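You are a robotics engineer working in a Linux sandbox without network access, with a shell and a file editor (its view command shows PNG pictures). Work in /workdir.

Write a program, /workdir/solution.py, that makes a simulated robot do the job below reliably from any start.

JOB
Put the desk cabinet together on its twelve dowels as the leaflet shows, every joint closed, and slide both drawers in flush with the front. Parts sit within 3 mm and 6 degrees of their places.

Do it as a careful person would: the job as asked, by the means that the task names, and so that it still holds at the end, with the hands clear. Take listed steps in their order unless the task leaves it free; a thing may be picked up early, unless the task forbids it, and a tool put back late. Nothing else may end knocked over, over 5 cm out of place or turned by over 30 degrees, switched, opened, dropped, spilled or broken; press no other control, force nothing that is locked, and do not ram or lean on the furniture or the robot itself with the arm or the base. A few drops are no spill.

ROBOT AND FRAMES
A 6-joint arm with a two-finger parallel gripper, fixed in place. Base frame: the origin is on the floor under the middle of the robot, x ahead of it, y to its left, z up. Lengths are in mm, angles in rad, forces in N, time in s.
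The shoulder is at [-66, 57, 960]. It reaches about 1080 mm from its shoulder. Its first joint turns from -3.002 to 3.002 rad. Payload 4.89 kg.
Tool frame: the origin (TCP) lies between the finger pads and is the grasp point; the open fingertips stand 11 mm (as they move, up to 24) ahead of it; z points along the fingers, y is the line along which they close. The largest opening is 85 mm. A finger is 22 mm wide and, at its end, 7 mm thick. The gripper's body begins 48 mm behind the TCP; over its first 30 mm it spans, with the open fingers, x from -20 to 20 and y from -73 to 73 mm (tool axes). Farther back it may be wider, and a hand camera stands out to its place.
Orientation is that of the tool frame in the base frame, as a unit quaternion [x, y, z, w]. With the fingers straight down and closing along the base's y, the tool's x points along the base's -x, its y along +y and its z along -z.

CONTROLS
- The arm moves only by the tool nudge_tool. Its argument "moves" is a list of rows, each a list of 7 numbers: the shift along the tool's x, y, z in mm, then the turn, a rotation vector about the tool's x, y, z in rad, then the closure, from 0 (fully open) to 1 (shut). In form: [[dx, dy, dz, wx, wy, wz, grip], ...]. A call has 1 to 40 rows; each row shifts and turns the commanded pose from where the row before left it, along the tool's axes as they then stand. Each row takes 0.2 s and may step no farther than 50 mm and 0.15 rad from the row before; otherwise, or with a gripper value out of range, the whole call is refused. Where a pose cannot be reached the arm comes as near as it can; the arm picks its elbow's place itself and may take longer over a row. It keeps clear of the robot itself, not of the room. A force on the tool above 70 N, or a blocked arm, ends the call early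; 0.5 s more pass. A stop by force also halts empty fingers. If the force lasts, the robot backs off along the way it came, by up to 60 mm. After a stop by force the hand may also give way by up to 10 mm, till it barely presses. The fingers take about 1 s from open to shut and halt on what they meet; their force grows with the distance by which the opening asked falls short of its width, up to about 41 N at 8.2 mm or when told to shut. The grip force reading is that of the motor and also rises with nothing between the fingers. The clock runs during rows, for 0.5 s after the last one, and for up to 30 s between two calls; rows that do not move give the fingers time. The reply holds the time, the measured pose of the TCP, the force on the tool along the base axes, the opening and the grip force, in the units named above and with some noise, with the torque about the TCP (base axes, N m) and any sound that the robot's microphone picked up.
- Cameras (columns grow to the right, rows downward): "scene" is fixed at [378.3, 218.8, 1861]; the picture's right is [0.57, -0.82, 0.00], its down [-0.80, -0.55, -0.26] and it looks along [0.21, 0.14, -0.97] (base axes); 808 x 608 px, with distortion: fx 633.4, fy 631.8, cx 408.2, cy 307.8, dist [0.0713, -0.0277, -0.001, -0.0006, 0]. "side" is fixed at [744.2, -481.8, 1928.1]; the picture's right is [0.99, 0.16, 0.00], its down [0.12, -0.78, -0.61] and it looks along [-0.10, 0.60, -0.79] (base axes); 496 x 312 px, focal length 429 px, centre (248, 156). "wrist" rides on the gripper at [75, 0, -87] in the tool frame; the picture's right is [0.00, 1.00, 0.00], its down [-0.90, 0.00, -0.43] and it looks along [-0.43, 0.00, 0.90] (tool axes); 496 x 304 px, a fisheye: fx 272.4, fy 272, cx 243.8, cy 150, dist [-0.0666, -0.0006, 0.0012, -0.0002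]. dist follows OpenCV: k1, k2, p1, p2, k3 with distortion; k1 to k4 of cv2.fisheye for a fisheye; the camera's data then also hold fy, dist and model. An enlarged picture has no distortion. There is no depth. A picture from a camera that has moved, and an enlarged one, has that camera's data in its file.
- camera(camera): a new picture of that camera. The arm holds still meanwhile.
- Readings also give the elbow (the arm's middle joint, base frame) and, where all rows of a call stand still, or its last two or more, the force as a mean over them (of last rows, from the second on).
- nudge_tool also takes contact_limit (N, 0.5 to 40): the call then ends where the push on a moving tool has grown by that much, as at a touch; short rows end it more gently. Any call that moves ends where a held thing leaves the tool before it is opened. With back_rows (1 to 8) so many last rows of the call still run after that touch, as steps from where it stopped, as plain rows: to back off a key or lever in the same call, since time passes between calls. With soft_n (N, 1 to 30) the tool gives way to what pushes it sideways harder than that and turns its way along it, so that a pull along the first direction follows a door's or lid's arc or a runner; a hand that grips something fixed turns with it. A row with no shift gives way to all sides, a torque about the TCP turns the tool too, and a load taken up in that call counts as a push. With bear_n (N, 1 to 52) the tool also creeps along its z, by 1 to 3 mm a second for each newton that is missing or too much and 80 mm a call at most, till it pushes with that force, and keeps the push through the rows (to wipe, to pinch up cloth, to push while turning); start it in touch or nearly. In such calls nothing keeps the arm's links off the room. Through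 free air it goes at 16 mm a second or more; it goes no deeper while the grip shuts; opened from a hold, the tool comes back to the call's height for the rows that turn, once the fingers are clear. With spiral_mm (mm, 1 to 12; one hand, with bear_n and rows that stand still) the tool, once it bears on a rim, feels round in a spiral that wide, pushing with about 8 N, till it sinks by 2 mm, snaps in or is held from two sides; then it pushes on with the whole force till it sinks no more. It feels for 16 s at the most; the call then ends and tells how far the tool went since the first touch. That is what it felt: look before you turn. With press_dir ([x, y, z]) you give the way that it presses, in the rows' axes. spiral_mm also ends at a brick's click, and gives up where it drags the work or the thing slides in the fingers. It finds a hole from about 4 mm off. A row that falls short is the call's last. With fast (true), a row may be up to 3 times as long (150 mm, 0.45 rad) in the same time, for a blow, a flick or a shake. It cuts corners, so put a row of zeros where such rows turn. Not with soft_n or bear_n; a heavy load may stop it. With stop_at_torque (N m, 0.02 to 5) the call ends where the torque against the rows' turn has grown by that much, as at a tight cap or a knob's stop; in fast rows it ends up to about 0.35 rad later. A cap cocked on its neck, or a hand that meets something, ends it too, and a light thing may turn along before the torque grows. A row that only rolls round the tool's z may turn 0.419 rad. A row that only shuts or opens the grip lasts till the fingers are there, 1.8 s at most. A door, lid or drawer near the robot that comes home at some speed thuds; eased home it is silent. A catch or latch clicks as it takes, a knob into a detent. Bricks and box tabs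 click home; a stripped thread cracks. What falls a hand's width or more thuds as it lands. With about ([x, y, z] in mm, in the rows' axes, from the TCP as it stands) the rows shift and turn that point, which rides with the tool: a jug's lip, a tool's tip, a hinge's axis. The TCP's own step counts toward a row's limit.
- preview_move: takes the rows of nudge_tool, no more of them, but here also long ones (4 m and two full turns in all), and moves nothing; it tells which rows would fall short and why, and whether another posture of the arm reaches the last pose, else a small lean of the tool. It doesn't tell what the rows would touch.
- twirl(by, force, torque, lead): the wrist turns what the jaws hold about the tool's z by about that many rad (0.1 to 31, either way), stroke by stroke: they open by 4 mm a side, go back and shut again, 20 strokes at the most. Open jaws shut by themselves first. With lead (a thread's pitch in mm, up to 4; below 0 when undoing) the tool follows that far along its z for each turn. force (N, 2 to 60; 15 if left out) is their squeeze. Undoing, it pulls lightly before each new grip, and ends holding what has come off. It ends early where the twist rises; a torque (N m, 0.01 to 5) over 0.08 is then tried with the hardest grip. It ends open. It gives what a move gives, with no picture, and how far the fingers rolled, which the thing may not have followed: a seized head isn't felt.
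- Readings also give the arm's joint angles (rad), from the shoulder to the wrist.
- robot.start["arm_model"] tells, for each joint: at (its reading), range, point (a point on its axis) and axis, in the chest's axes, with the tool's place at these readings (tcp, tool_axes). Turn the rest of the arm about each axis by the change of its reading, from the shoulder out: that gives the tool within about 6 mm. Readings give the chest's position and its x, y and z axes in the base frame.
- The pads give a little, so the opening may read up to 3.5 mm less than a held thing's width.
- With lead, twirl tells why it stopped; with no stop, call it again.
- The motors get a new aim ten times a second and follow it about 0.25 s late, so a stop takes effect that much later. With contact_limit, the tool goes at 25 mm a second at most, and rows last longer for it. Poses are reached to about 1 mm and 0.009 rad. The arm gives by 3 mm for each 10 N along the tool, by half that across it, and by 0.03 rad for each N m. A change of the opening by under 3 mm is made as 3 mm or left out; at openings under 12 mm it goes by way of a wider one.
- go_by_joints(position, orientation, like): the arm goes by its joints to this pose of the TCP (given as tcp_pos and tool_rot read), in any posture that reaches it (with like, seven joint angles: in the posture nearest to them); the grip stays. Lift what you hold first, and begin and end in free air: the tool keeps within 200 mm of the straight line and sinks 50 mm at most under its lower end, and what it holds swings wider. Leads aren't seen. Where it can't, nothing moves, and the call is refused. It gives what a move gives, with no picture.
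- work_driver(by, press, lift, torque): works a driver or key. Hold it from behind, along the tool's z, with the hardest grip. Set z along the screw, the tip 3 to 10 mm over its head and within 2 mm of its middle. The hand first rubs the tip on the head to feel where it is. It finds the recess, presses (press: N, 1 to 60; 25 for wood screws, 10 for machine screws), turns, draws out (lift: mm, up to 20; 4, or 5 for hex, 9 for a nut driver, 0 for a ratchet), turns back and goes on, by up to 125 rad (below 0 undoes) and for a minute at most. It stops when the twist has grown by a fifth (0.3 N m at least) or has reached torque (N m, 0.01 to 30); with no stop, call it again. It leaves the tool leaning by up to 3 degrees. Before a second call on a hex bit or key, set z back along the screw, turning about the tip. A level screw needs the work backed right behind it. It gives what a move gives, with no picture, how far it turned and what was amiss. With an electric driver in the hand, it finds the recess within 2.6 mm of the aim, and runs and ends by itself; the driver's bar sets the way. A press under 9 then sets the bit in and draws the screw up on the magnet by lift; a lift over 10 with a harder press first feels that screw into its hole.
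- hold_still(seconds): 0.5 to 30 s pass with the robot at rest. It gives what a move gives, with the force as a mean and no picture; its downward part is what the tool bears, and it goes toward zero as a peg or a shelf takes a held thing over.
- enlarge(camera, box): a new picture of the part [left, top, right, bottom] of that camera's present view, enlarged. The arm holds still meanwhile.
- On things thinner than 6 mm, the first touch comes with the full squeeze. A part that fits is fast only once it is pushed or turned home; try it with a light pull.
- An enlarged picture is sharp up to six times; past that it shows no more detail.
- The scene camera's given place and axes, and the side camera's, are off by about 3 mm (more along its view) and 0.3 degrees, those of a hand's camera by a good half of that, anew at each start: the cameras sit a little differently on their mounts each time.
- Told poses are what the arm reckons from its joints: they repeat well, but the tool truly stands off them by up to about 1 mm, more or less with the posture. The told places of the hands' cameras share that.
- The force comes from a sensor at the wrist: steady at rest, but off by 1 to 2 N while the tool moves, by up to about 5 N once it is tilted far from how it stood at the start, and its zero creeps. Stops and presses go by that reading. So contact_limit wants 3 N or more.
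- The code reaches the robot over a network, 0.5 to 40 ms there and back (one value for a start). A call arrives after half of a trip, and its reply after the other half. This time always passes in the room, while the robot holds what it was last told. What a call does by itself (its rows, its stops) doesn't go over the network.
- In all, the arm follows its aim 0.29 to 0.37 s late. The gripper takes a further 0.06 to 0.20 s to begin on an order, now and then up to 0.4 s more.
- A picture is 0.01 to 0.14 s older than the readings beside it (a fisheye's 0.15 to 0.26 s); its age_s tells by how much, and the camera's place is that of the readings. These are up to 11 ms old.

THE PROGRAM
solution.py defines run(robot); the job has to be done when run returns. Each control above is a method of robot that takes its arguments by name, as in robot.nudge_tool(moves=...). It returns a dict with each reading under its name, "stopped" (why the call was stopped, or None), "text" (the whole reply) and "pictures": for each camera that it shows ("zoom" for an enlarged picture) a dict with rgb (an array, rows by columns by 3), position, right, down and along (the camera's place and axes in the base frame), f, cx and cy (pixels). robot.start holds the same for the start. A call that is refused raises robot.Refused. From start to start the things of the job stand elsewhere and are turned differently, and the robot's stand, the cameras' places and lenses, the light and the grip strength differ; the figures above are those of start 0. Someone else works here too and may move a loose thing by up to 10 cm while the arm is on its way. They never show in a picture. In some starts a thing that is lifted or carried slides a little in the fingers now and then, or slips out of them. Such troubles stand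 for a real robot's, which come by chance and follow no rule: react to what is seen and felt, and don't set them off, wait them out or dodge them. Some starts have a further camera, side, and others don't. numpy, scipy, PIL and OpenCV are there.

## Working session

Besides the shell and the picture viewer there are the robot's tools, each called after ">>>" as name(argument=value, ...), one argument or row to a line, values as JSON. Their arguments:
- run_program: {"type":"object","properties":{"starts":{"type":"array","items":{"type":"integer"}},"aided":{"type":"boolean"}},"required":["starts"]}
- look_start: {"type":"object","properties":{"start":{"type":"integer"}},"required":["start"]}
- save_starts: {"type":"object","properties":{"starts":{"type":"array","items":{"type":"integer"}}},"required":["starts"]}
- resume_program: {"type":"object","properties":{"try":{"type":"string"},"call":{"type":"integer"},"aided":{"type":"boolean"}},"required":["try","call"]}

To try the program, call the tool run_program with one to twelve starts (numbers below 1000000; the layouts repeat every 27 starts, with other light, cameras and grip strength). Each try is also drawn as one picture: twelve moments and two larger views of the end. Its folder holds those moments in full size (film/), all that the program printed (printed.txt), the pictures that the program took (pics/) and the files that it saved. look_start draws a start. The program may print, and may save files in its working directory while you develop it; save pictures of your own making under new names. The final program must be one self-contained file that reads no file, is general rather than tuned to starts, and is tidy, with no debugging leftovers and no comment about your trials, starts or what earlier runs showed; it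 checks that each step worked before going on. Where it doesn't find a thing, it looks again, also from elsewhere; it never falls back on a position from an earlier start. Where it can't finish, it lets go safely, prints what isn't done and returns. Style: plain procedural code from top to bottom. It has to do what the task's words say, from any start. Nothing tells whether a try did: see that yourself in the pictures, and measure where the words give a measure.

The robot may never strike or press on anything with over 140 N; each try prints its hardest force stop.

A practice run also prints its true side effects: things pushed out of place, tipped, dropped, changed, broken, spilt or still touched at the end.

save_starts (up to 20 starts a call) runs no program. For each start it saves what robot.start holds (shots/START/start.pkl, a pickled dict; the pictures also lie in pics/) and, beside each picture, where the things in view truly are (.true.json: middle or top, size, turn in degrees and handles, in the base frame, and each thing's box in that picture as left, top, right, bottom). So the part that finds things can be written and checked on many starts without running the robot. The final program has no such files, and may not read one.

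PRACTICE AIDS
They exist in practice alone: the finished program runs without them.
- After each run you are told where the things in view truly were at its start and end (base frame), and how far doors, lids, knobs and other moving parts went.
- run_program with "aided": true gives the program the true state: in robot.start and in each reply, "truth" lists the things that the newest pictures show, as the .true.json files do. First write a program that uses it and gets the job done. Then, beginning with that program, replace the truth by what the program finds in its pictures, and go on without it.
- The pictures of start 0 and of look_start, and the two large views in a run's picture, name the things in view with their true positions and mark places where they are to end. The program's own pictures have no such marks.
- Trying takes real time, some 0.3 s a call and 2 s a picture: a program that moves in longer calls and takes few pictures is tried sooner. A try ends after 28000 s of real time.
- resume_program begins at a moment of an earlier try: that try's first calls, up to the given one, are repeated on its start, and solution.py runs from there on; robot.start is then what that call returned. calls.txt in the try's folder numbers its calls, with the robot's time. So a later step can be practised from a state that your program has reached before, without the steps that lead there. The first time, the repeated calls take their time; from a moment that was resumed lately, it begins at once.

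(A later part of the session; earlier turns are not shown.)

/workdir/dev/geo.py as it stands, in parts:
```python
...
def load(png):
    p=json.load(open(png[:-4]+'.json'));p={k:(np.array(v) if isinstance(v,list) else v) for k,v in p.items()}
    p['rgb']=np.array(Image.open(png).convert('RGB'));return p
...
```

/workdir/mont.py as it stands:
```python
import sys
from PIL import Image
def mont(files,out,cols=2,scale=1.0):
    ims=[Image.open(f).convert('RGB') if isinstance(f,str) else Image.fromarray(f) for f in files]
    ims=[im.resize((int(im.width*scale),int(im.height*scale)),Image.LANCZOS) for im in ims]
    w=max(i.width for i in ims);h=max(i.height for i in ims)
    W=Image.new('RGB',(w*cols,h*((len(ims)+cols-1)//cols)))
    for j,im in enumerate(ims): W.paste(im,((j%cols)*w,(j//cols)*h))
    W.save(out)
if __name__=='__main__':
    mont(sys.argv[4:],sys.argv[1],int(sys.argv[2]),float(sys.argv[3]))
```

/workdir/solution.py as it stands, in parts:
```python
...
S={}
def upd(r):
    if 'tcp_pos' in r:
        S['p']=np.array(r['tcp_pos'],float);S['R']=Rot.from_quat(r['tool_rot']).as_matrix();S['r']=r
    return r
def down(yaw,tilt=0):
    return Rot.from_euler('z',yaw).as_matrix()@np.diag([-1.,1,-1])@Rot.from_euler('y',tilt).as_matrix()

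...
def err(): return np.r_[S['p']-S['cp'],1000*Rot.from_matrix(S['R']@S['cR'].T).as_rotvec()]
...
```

>>> run_program(
  starts=[2],
)

```text
start 2: the program ran to its end; ended at 87 s after 79 calls; force stops 0; side effects: none; picture: runs/005_start2/film.png
truly, at the start (base frame, mm): cabinet base middle [704.0, 285.0, 750.0], turned 23.0 degrees; beech dowel middle [442.0, 408.0, 762.0], turned -50.0 degrees; beech dowel middle [468.0, 377.0, 762.0], turned -50.0 degrees; beech dowel middle [494.0, 346.0, 762.0], turned -50.0 degrees; beech dowel middle [520.0, 316.0, 762.0], turned -50.0 degrees; beech dowel middle [473.0, 433.0, 762.0], turned -50.0 degrees; beech dowel middle [499.0, 403.0, 762.0], turned -50.0 degrees; beech dowel middle [525.0, 372.0, 762.0], turned -50.0 degrees; beech dowel middle [550.0, 341.0, 762.0], turned -50.0 degrees; beech dowel middle [504.0, 459.0, 762.0], turned -50.0 degrees; beech dowel middle [529.0, 428.0, 762.0], turned -50.0 degrees; beech dowel middle [555.0, 398.0, 762.0], turned -50.0 degrees; beech dowel middle [581.0, 367.0, 762.0], turned -50.0 degrees; cabinet upright middle [756.0, 110.0, 770.0], turned 160.0 degrees; cabinet upright middle [851.0, 30.0, 770.0], turned 154.0 degrees; cabinet upright middle [1077.0, -98.0, 770.0], turned -45.0 degrees
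truly, at the end (base frame, mm): cabinet base middle [704.0, 285.0, 750.0], turned 23.0 degrees; beech dowel middle [442.0, 408.0, 762.0], turned -50.0 degrees; beech dowel middle [468.0, 377.0, 762.0], turned -50.0 degrees; beech dowel middle [494.0, 346.0, 762.0], turned -50.0 degrees; beech dowel middle [520.0, 316.0, 762.0], turned -50.0 degrees; beech dowel middle [473.0, 433.0, 762.0], turned -50.0 degrees; beech dowel middle [499.0, 403.0, 762.0], turned -50.0 degrees; beech dowel middle [525.0, 372.0, 762.0], turned -50.0 degrees; beech dowel middle [550.0, 341.0, 762.0], turned -50.0 degrees; beech dowel middle [504.0, 459.0, 762.0], turned -50.0 degrees; beech dowel middle [529.0, 428.0, 762.0], turned -50.0 degrees; beech dowel middle [555.0, 398.0, 762.0], turned -50.0 degrees; beech dowel middle [581.0, 367.0, 762.0], turned -50.0 degrees; cabinet upright middle [756.0, 110.0, 770.0], turned 160.0 degrees; cabinet upright middle [851.0, 30.0, 770.0], turned 154.0 degrees; cabinet upright middle [1077.0, -98.0, 770.0], turned -45.0 degrees
plain
[[ 0.  -0.8  0.4  5.9  1.2 -1.3]
 [ 0.3 -0.5  0.8  5.9  1.2 -1.3]
 [ 0.6 -0.4 -0.2  5.5  3.2 -1.3]
 [ 0.4 -0.3 -0.3  5.9  1.2 -1.3]
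 [ 0.2 -0.1 -0.2  5.5  3.2 -1.3]
 [ 0.1  0.5  0.5  5.9  1.2 -1.3]
 [-0.2 -0.3  0.   5.9  1.2 -1.3]
 [ 0.2  0.   0.4  5.5  3.2 -1.3]]
still
[[ 0.1  0.4 -0.3  5.9  1.2 -1.3]
 [ 0.3  0.3  0.3  5.9  1.2 -1.3]
 [-0.1 -0.1  0.5  5.9  1.2 -1.3]
 [ 0.   0.  -0.2  5.9  1.2 -1.3]
 [-0.2  0.1  0.1  5.9  1.2 -1.3]
 [-0.2  0.   0.   5.9  1.2 -1.3]
 [-0.4  0.2  0.1  5.9  1.2 -1.3]
 [-0.3  0.1  0.1  5.9  1.2 -1.3]]
slow
[[ 0.4 -0.3 -0.4  5.9  1.2 -1.3]
 [ 0.5 -0.2 -0.2  5.9  1.2 -1.3]
 [-0.3  0.5  0.1  5.9  1.2 -1.3]
 [ 0.3  0.4 -0.2  5.9  1.2 -1.3]
 [-0.7  0.2 -0.9  5.9  1.2 -1.3]
 [-0.9  0.5 -0.5  5.9  1.2 -1.3]
 [-0.7  0.5 -0.7  5.9  1.2 -1.3]
 [-1.   0.6 -0.7  5.9  1.2 -1.3]]
cl
[[-1.5  0.  -1.4  5.9  1.2 -1.3]
 [-1.2  0.9 -0.8  5.9  1.2 -1.3]
 [-1.6  0.6 -0.6  5.9  1.2 -1.3]
 [-1.3  0.7 -0.6  5.9  1.2 -1.3]
 [-1.7  0.5 -0.8  5.9  1.2 -1.3]
 [-1.4  0.9 -1.3  5.9  1.2 -1.3]
 [-0.9  0.3 -1.   5.9  1.2 -1.3]
 [-1.2  0.5 -1.3  5.5  3.2 -1.3]]
down2
[[-0.9  0.6 -1.3  5.9  1.2 -1.3]
 [-1.2  0.4 -1.2  5.5  3.2 -1.3]
 [-1.2  0.5 -1.2  5.9  1.2 -1.3]
 [-1.1  0.6 -1.2  5.9  1.2 -1.3]
 [-1.1  0.6 -0.8  5.9  1.2 -1.3]
 [-1.2  0.8 -1.1  5.9  1.2 -1.3]
 [-1.1  0.7 -0.9  5.9  1.2 -1.3]
 [-1.2  0.7 -1.   5.9  1.2 -1.3]]
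joints
[[ 0.4  0.1  0.   5.9  1.2 -1.3  0.8]
 [-0.   0.4  0.3  5.9  1.2 -1.3  0.9]
 [-0.1 -0.5  0.4  5.9  1.2 -1.3  0.8]
 [ 0.4  0.1 -0.1  5.9  1.2 -1.3  0.8]
 [-0.3 -0.1 -0.1  5.9  1.2 -1.3  0.8]
 [-0.1 -0.3 -0.4  5.5  3.2 -1.3  0.8]]
time_s: 86.1
tcp_pos: [699.2, 286.9, 894.8]
tool_rot: [-0.198, 0.98, 0.003, -0.001]
contact_force: [0.0, -0.2, 0.6]
moment: [0.0, 0.02, 0.01]
gripper_width: 33.7
grasp_force: 0.1
joint angles: [0.229, 0.592, 0.0, 1.443, 2.035, 1.566, -0.171]
elbow: [290.0, 59.8, 1313.1]
chest position: [-0.1, 0.1, 960.2]
chest axes: [[1.0, 0.0, 0.0], [0.0, 1.0, 0.0], [0.0, 0.0, 1.0]]
[ 0.   0.1  0.3  5.9  1.2 -1.3]
```

```bash
cd /workdir; head -32 runs/005_start2/printed.txt
```

```text
plain
[[ 0.  -0.8  0.4  5.9  1.2 -1.3]
 [ 0.3 -0.5  0.8  5.9  1.2 -1.3]
 [ 0.6 -0.4 -0.2  5.5  3.2 -1.3]
 [ 0.4 -0.3 -0.3  5.9  1.2 -1.3]
 [ 0.2 -0.1 -0.2  5.5  3.2 -1.3]
 [ 0.1  0.5  0.5  5.9  1.2 -1.3]
 [-0.2 -0.3  0.   5.9  1.2 -1.3]
 [ 0.2  0.   0.4  5.5  3.2 -1.3]]
still
[[ 0.1  0.4 -0.3  5.9  1.2 -1.3]
 [ 0.3  0.3  0.3  5.9  1.2 -1.3]
 [-0.1 -0.1  0.5  5.9  1.2 -1.3]
 [ 0.   0.  -0.2  5.9  1.2 -1.3]
 [-0.2  0.1  0.1  5.9  1.2 -1.3]
 [-0.2  0.   0.   5.9  1.2 -1.3]
 [-0.4  0.2  0.1  5.9  1.2 -1.3]
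 [-0.3  0.1  0.1  5.9  1.2 -1.3]]
slow
[[ 0.4 -0.3 -0.4  5.9  1.2 -1.3]
 [ 0.5 -0.2 -0.2  5.9  1.2 -1.3]
 [-0.3  0.5  0.1  5.9  1.2 -1.3]
 [ 0.3  0.4 -0.2  5.9  1.2 -1.3]
 [-0.7  0.2 -0.9  5.9  1.2 -1.3]
 [-0.9  0.5 -0.5  5.9  1.2 -1.3]
 [-0.7  0.5 -0.7  5.9  1.2 -1.3]
 [-1.   0.6 -0.7  5.9  1.2 -1.3]]
cl
[[-1.5  0.  -1.4  5.9  1.2 -1.3]
 [-1.2  0.9 -0.8  5.9  1.2 -1.3]
 [-1.6  0.6 -0.6  5.9  1.2 -1.3]
 [-1.3  0.7 -0.6  5.9  1.2 -1.3]
```

```bash
cd /workdir; python3 - <<'E'
s=open('/workdir/solution.py').read().split('def run')[0]
s+='''
def run(robot):
    np.set_printoptions(precision=1,suppress=True,linewidth=150)
    upd(robot.start);S['cp']=S['p'];S['cR']=S['R']
    T=np.array([704,285,900.]);R=down(0.0)
    def go(p,R):
        r=upd(robot.go_by_joints(position=[float(x) for x in p],orientation=[float(x) for x in Rot.from_matrix(R).as_quat()]));S['cp']=np.array(p,float);S['cR']=R
        return err()
    print(go(T,R))
    def st(): return np.r_[S['p']-T,1000*Rot.from_matrix(S['R']@R.T).as_rotvec()]
    for ax,d in [(0,.2),(1,.2),(3,.002),(5,.002)]:
        print('axis',ax)
        for i in range(1,15):
            row=[0]*6+[0.6];row[ax]=d
            upd(robot.nudge_tool(moves=[row]));print(round(i*d,3),st())
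        print('back',go(T,R))
    for i in range(3):
        upd(robot.nudge_tool(moves=[[0.04,0.14,0.26,0,0,0.0004,0.6]]*40));print(st())
'''
open('/workdir/solution.py','w').write(s)
E
```

```text
(no output)
```

>>> run_program(
  starts=[2],
)

```text
start 2: the program ran to its end; ended at 76 s after 64 calls; force stops 0; side effects: none; picture: runs/006_start2/film.png
truly, at the start (base frame, mm): cabinet base middle [704.0, 285.0, 750.0], turned 23.0 degrees; beech dowel middle [442.0, 408.0, 762.0], turned -50.0 degrees; beech dowel middle [468.0, 377.0, 762.0], turned -50.0 degrees; beech dowel middle [494.0, 346.0, 762.0], turned -50.0 degrees; beech dowel middle [520.0, 316.0, 762.0], turned -50.0 degrees; beech dowel middle [473.0, 433.0, 762.0], turned -50.0 degrees; beech dowel middle [499.0, 403.0, 762.0], turned -50.0 degrees; beech dowel middle [525.0, 372.0, 762.0], turned -50.0 degrees; beech dowel middle [550.0, 341.0, 762.0], turned -50.0 degrees; beech dowel middle [504.0, 459.0, 762.0], turned -50.0 degrees; beech dowel middle [529.0, 428.0, 762.0], turned -50.0 degrees; beech dowel middle [555.0, 398.0, 762.0], turned -50.0 degrees; beech dowel middle [581.0, 367.0, 762.0], turned -50.0 degrees; cabinet upright middle [756.0, 110.0, 770.0], turned 160.0 degrees; cabinet upright middle [851.0, 30.0, 770.0], turned 154.0 degrees; cabinet upright middle [1077.0, -98.0, 770.0], turned -45.0 degrees
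truly, at the end (base frame, mm): cabinet base middle [704.0, 285.0, 750.0], turned 23.0 degrees; beech dowel middle [442.0, 408.0, 762.0], turned -50.0 degrees; beech dowel middle [468.0, 377.0, 762.0], turned -50.0 degrees; beech dowel middle [494.0, 346.0, 762.0], turned -50.0 degrees; beech dowel middle [520.0, 316.0, 762.0], turned -50.0 degrees; beech dowel middle [473.0, 433.0, 762.0], turned -50.0 degrees; beech dowel middle [499.0, 403.0, 762.0], turned -50.0 degrees; beech dowel middle [525.0, 372.0, 762.0], turned -50.0 degrees; beech dowel middle [550.0, 341.0, 762.0], turned -50.0 degrees; beech dowel middle [504.0, 459.0, 762.0], turned -50.0 degrees; beech dowel middle [529.0, 428.0, 762.0], turned -50.0 degrees; beech dowel middle [555.0, 398.0, 762.0], turned -50.0 degrees; beech dowel middle [581.0, 367.0, 762.0], turned -50.0 degrees; cabinet upright middle [756.0, 110.0, 770.0], turned 160.0 degrees; cabinet upright middle [851.0, 30.0, 770.0], turned 154.0 degrees; cabinet upright middle [1077.0, -98.0, 770.0], turned -45.0 degrees
[ 0.   0.9 -0.4 -4.   4.   4. ]
axis 0
0.2 [ 0.   0.5 -0.3 -2.   0.   2. ]
0.4 [ 0.   0.5 -0.3 -2.   0.   2. ]
0.6 [-0.8  0.  -0.3  0.   0.   2. ]
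0.8 [-0.8  0.  -0.4 -2.   0.   2. ]
1.0 [-0.8  0.  -0.4 -2.   0.   2. ]
1.2 [-0.8  0.  -0.4 -2.   0.   2. ]
1.4 [-0.8  0.  -0.4 -2.   0.   2. ]
1.6 [-0.8  0.  -0.4 -2.   0.   2. ]
1.8 [-2.2  0.3 -0.1 -2.   0.   2. ]
2.0 [-2.2  0.2 -0.2 -2.   0.   2. ]
2.2 [-2.2  0.2 -0.2 -2.   0.   2. ]
2.4 [-2.2  0.2 -0.2 -2.   0.   2. ]
2.6 [-2.2  0.2 -0.2 -2.   0.   2. ]
2.8 [-2.2  0.2 -0.2 -2.   0.   2. ]
back [ 0.1  0.6 -0.2 -2.   0.   2. ]
axis 1
0.2 [ 0.   0.7 -0.2 -2.   0.   2. ]
0.4 [ 0.   0.6 -0.2 -2.   0.   2. ]
0.6 [ 0.   0.6 -0.2 -2.   0.   2. ]
0.8 [ 0.   0.6 -0.2 -2.   0.   2. ]
1.0 [ 0.   0.6 -0.2 -2.   0.   2. ]
1.2 [ 0.   0.7 -0.2 -2.   0.   2. ]
1.4 [ 0.1  2.1 -0.2 -2.   0.   2. ]
1.6 [ 0.1  2.1 -0.2 -2.   0.   2. ]
1.8 [ 0.1  2.1 -0.2 -2.   0.   2. ]
2.0 [ 0.1  2.1 -0.2 -2.   0.   2. ]
2.2 [ 0.1  2.1 -0.2 -2.   0.   2. ]
2.4 [ 0.1  2.1 -0.2 -2.   0.   2. ]
2.6 [ 0.1  2.1 -0.2 -2.   0.   2. ]
2.8 [-0.5  2.8 -0.2 -2.   0.   2. ]
back [-0.1  0.6 -0.2  0.   0.   2. ]
axis 3
0.002 [-0.1  0.6 -0.2 -2.   0.   2. ]
0.004 [-0.1  0.6 -0.2 -2.   0.   2. ]
0.006 [-0.1  0.6 -0.2 -2.   0.   2. ]
0.008 [-0.1  0.6 -0.2 -2.   0.   2. ]
0.01 [ 0.4  0.   0.  -8.  -6.   2. ]
0.012 [  0.4   0.1   0.1 -14.    2.    2. ]
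0.014 [  0.4   0.1   0.1 -14.    2.    2. ]
0.016 [  0.4   0.1   0.1 -14.    2.    2. ]
0.018 [  0.4   0.1   0.1 -14.    2.    2. ]
0.02 [  0.4   0.2   0.1 -20.   -4.    2. ]
0.022 [  0.4   0.2   0.1 -20.   -4.    2. ]
0.024 [  0.4   0.2   0.1 -20.   -4.    2. ]
0.026 [  0.4   0.2   0.1 -20.   -4.    2. ]
0.028 [  0.4   0.3   0.1 -26.    4.    2. ]
back [ 0.4  0.1  0.1 -2.   0.   2. ]
axis 5
0.002 [ 0.4  0.   0.1 -2.   0.   2. ]
0.004 [ 0.4  0.   0.1 -2.   0.  -8. ]
0.006 [ 0.4  0.   0.1 -2.   0.  -8. ]
0.008 [ 0.4  0.   0.1 -2.   0.  -8. ]
0.01 [ 0.4  0.   0.1 -2.   0.  -8. ]
0.012 [ 0.4  0.1  0.1 -2.   0.  -8. ]
0.014 [  0.4   0.    0.1  -2.    0.  -16. ]
0.016 [  0.4   0.1   0.1  -2.    0.  -16. ]
0.018 [  0.4   0.1   0.1  -2.    0.  -16. ]
0.02 [  0.4   0.    0.1  -2.    0.  -16. ]
0.022 [  0.4   0.1   0.1  -2.    0.  -24. ]
0.024 [  0.4   0.1   0.1  -2.    0.  -24. ]
0.026 [  0.4   0.1   0.1  -2.    0.  -24. ]
0.028 [  0.4   0.1   0.1  -2.    0.  -24. ]
back [ 0.4  0.1  0.1 -2.   0.  -4. ]
[  0.1   3.5 -11.6  -2.    0.  -12. ]
[ -0.3   7.7 -23.6  -2.    0.  -30. ]
[  0.3  12.1 -36.4  -2.    0.  -38. ]
```

```bash
cd /workdir; head -32 runs/006_start2/printed.txt
```

```text
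[ 0.   0.9 -0.4 -4.   4.   4. ]
axis 0
0.2 [ 0.   0.5 -0.3 -2.   0.   2. ]
0.4 [ 0.   0.5 -0.3 -2.   0.   2. ]
0.6 [-0.8  0.  -0.3  0.   0.   2. ]
0.8 [-0.8  0.  -0.4 -2.   0.   2. ]
1.0 [-0.8  0.  -0.4 -2.   0.   2. ]
1.2 [-0.8  0.  -0.4 -2.   0.   2. ]
1.4 [-0.8  0.  -0.4 -2.   0.   2. ]
1.6 [-0.8  0.  -0.4 -2.   0.   2. ]
1.8 [-2.2  0.3 -0.1 -2.   0.   2. ]
2.0 [-2.2  0.2 -0.2 -2.   0.   2. ]
2.2 [-2.2  0.2 -0.2 -2.   0.   2. ]
2.4 [-2.2  0.2 -0.2 -2.   0.   2. ]
2.6 [-2.2  0.2 -0.2 -2.   0.   2. ]
2.8 [-2.2  0.2 -0.2 -2.   0.   2. ]
back [ 0.1  0.6 -0.2 -2.   0.   2. ]
axis 1
0.2 [ 0.   0.7 -0.2 -2.   0.   2. ]
0.4 [ 0.   0.6 -0.2 -2.   0.   2. ]
0.6 [ 0.   0.6 -0.2 -2.   0.   2. ]
0.8 [ 0.   0.6 -0.2 -2.   0.   2. ]
1.0 [ 0.   0.6 -0.2 -2.   0.   2. ]
1.2 [ 0.   0.7 -0.2 -2.   0.   2. ]
1.4 [ 0.1  2.1 -0.2 -2.   0.   2. ]
1.6 [ 0.1  2.1 -0.2 -2.   0.   2. ]
1.8 [ 0.1  2.1 -0.2 -2.   0.   2. ]
2.0 [ 0.1  2.1 -0.2 -2.   0.   2. ]
2.2 [ 0.1  2.1 -0.2 -2.   0.   2. ]
2.4 [ 0.1  2.1 -0.2 -2.   0.   2. ]
2.6 [ 0.1  2.1 -0.2 -2.   0.   2. ]
2.8 [-0.5  2.8 -0.2 -2.   0.   2. ]
```

```bash
cd /workdir
cat > dev/t3.py <<'E'
import pickle, numpy as np
from scipy.spatial.transform import Rotation as Rot
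S={}
def down(yaw,tilt=0):
    return Rot.from_euler('z',yaw).as_matrix()@np.diag([-1.,1,-1])@Rot.from_euler('y',tilt).as_matrix()
def ik(p,R):
    W=p-242*R[:,2]-[60,0,960];q1=np.arctan2(W[1],W[0])-np.arcsin(134/np.hypot(*W[:2]))
    a=np.array([-np.sin(q1),np.cos(q1),0]);e=np.cross(R[:,2],a);e/=np.linalg.norm(e)
    return 817-np.linalg.norm(W-100*e-134*a),np.arctan2(np.cross(-e,R[:,0])@R[:,2],-e@R[:,0])
def run(robot):
    S['r']=robot.start;D={}
    def go(p,R):
        like=list(S['r']['joint angles']);like[6]=float(ik(p,R)[1])
        S['r']=robot.go_by_joints(position=[float(x) for x in p],orientation=[float(x) for x in Rot.from_matrix(R).as_quat()],like=like)
    def look(k,X,yaw,tilt,dist,half):
        R=down(yaw,tilt);p=np.array(X)-R@(np.array([75,0,-87])+dist*np.array([-0.30,0,0.954]))
        m,q=ik(p,R)
        if m<5 or abs(q)>3 or p[2]<850: print('skip',k,yaw,tilt,m,q,p);return
        go(p,R);print(k,round(m),round(q,3),S['r']['joint angles'],S['r']['time_s'])
        r=robot.enlarge(camera='wrist',box=[244-half,110,244+half,114])
        D.setdefault(k,[]).append((r['pictures']['zoom'],S['r']['tcp_pos'],S['r']['tool_rot']))
    for y,t in [(0.4,0),(2,0),(-1.2,0),(3.1,0),(0.4,-0.4),(0.4,0.3),(1.5,-0.4)]: look('base',[704,285,761],y,t,280,125)
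    for y,t in [(0.4,0),(2,0),(-1.2,0),(0.4,-0.5)]: look('dow',[511,387,770],y,t,215,110)
    for y,t in [(0.9,0),(2.4,0),(-0.6,0),(0.4,-0.5),(1.2,-0.6)]: look('top',[573,661,770],y,t,270,125)
    for y,t in [(0.,0),(1.5,0),(-1.5,0),(0.,-0.6),(1,-0.6)]: look('up',[756,110,780],y,t,240,90)
    for y,t in [(0.,0),(1.,0),(-1.,0),(0.,-0.6),(0.8,-0.6),(-0.9,-0.6)]: look('rack',[926,-94,780],y,t,245,80)
    for y,t in [(0.2,0),(1.2,0),(-0.8,0),(0.2,-0.6),(1.,-0.6),(-0.6,-0.6)]: look('yellow',[920,226,780],y,t,245,95)
    for y,t in [(0.5,-0.5),(0.0,-0.4),(1.2,-0.4)]: look('leaf',[900,560,830],y,t,420,200)
    pickle.dump(D,open('D.pkl','wb'))
E
cp dev/t3.py solution.py
```

```text
(no output)
```

>>> run_program(
  starts=[2],
)

```text
start 2: the program ran to its end; ended at 95 s after 72 calls; force stops 0; side effects: none; picture: runs/007_start2/film.png
truly, at the start (base frame, mm): cabinet base middle [704.0, 285.0, 750.0], turned 23.0 degrees; beech dowel middle [442.0, 408.0, 762.0], turned -50.0 degrees; beech dowel middle [468.0, 377.0, 762.0], turned -50.0 degrees; beech dowel middle [494.0, 346.0, 762.0], turned -50.0 degrees; beech dowel middle [520.0, 316.0, 762.0], turned -50.0 degrees; beech dowel middle [473.0, 433.0, 762.0], turned -50.0 degrees; beech dowel middle [499.0, 403.0, 762.0], turned -50.0 degrees; beech dowel middle [525.0, 372.0, 762.0], turned -50.0 degrees; beech dowel middle [550.0, 341.0, 762.0], turned -50.0 degrees; beech dowel middle [504.0, 459.0, 762.0], turned -50.0 degrees; beech dowel middle [529.0, 428.0, 762.0], turned -50.0 degrees; beech dowel middle [555.0, 398.0, 762.0], turned -50.0 degrees; beech dowel middle [581.0, 367.0, 762.0], turned -50.0 degrees; cabinet upright middle [756.0, 110.0, 770.0], turned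 160.0 degrees; cabinet upright middle [851.0, 30.0, 770.0], turned 154.0 degrees; cabinet upright middle [1077.0, -98.0, 770.0], turned -45.0 degrees
truly, at the end (base frame, mm): cabinet base middle [704.0, 285.0, 750.0], turned 23.0 degrees; beech dowel middle [442.0, 408.0, 762.0], turned -50.0 degrees; beech dowel middle [468.0, 377.0, 762.0], turned -50.0 degrees; beech dowel middle [494.0, 346.0, 762.0], turned -50.0 degrees; beech dowel middle [520.0, 316.0, 762.0], turned -50.0 degrees; beech dowel middle [473.0, 433.0, 762.0], turned -50.0 degrees; beech dowel middle [499.0, 403.0, 762.0], turned -50.0 degrees; beech dowel middle [525.0, 372.0, 762.0], turned -50.0 degrees; beech dowel middle [550.0, 341.0, 762.0], turned -50.0 degrees; beech dowel middle [504.0, 459.0, 762.0], turned -50.0 degrees; beech dowel middle [529.0, 428.0, 762.0], turned -50.0 degrees; beech dowel middle [555.0, 398.0, 762.0], turned -50.0 degrees; beech dowel middle [581.0, 367.0, 762.0], turned -50.0 degrees; cabinet upright middle [756.0, 110.0, 770.0], turned 160.0 degrees; cabinet upright middle [851.0, 30.0, 770.0], turned 154.0 degrees; cabinet upright middle [1077.0, -98.0, 770.0], turned -45.0 degrees
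base 194 -0.177 [0.227, 0.539, 0.0, 1.401, 1.936, 1.576, -0.173] 1.3
base 185 -1.788 [0.213, 0.557, 0.0, 1.374, 1.93, 1.571, -1.787] 4.0
base 184 1.438 [0.237, 0.557, 0.0, 1.372, 1.929, 1.571, 1.44] 8.3
base 177 -2.878 [0.222, 0.576, 0.0, 1.34, 1.913, 1.569, -2.876] 14.0
base 370 -0.215 [0.166, 0.3, 0.0, 1.986, 2.677, 1.48, -0.216] 17.8
base 65 -0.143 [0.251, 0.866, 0.0, 0.805, 1.372, 1.614, -0.143] 20.1
base 258 -1.531 [-0.033, 0.457, 0.0, 1.637, 2.114, 1.175, -1.529] 22.4
dow 299 0.08 [0.482, 0.398, 0.0, 1.773, 2.176, 1.574, 0.08] 25.0
dow 306 -1.5 [0.501, 0.386, 0.0, 1.791, 2.176, 1.571, -1.497] 27.6
dow 312 1.664 [0.464, 0.375, 0.0, 1.806, 2.178, 1.569, 1.662] 32.0
dow 474 0.1 [0.515, 0.274, 0.0, 2.278, 3.047, 1.628, 0.101] 34.5
top 64 -0.151 [0.75, 0.894, 0.0, 0.787, 1.677, 1.573, -0.154] 37.0
top 58 -1.657 [0.744, 0.911, 0.0, 0.754, 1.663, 1.574, -1.658] 39.5
top 58 1.357 [0.756, 0.911, 0.0, 0.756, 1.665, 1.571, 1.36] 43.7
top 240 0.408 [0.857, 0.604, 0.0, 1.574, 2.637, 1.784, 0.407] 45.6
top 297 -0.533 [0.578, 0.546, 0.0, 1.763, 2.812, 1.232, -0.538] 47.4
up 188 -0.034 [-0.037, 0.579, 0.0, 1.388, 1.969, 1.566, -0.038] 49.2
up 190 -1.53 [-0.03, 0.576, 0.0, 1.393, 1.969, 1.571, -1.534] 51.7
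up 191 1.461 [-0.038, 0.574, 0.0, 1.396, 1.967, 1.571, 1.459] 55.8
up 416 -0.041 [-0.052, 0.377, 0.0, 2.119, 3.096, 1.538, -0.042] 58.3
up 331 -1.308 [-0.351, 0.433, 0.0, 1.869, 2.452, 0.99, -1.309] 60.6
rack 27 -0.262 [-0.264, 1.061, 0.0, 0.506, 1.562, 1.569, -0.262] 62.9
rack 28 -1.261 [-0.262, 1.059, 0.0, 0.508, 1.564, 1.573, -1.262] 64.8
rack 27 0.736 [-0.264, 1.056, 0.0, 0.517, 1.569, 1.567, 0.738] 67.9
rack 254 -0.293 [-0.349, 0.646, 0.0, 1.621, 2.84, 1.377, -0.29] 70.1
rack 159 -1.265 [-0.517, 0.775, 0.0, 1.269, 2.213, 0.991, -1.269] 72.0
rack 178 0.726 [-0.079, 0.775, 0.0, 1.344, 2.555, 1.998, 0.724] 75.0
yellow 9 -0.094 [0.105, 1.157, 0.0, 0.319, 1.48, 1.567, -0.091] 77.2
yellow 10 -1.093 [0.106, 1.164, 0.0, 0.302, 1.464, 1.571, -1.094] 79.2
yellow 10 0.904 [0.105, 1.162, 0.0, 0.305, 1.466, 1.571, 0.908] 82.2
yellow 236 -0.104 [0.075, 0.684, 0.0, 1.562, 2.845, 1.499, -0.099] 84.5
yellow 172 -1.045 [-0.126, 0.766, 0.0, 1.319, 2.37, 1.035, -1.049] 86.4
yellow 149 0.803 [0.298, 0.833, 0.0, 1.223, 2.456, 2.032, 0.805] 89.3
leaf 153 -0.058 [0.435, 0.531, 0.0, 1.25, 2.283, 1.539, -0.059] 91.1
leaf 45 0.565 [0.604, 0.812, 0.0, 0.665, 1.81, 1.794, 0.567] 92.6
leaf 40 -0.928 [0.234, 0.819, 0.0, 0.63, 1.688, 1.244, -0.927] 95.1
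```

```bash
cd /workdir; python3 -c "
import pickle
from mont import mont
D=pickle.load(open('runs/007_start2/D.pkl','rb'))
ks=[('base',4),('dow',3),('top',3),('top',4),('up',3),('rack',3),('rack',4),('rack',1),('yellow',0),('yellow',3),('yellow',5),('leaf',0)]
mont([D[k][i][0]['rgb'] for k,i in ks],'pics/a.png',4,0.9)
"
```

```text
(no output)
```

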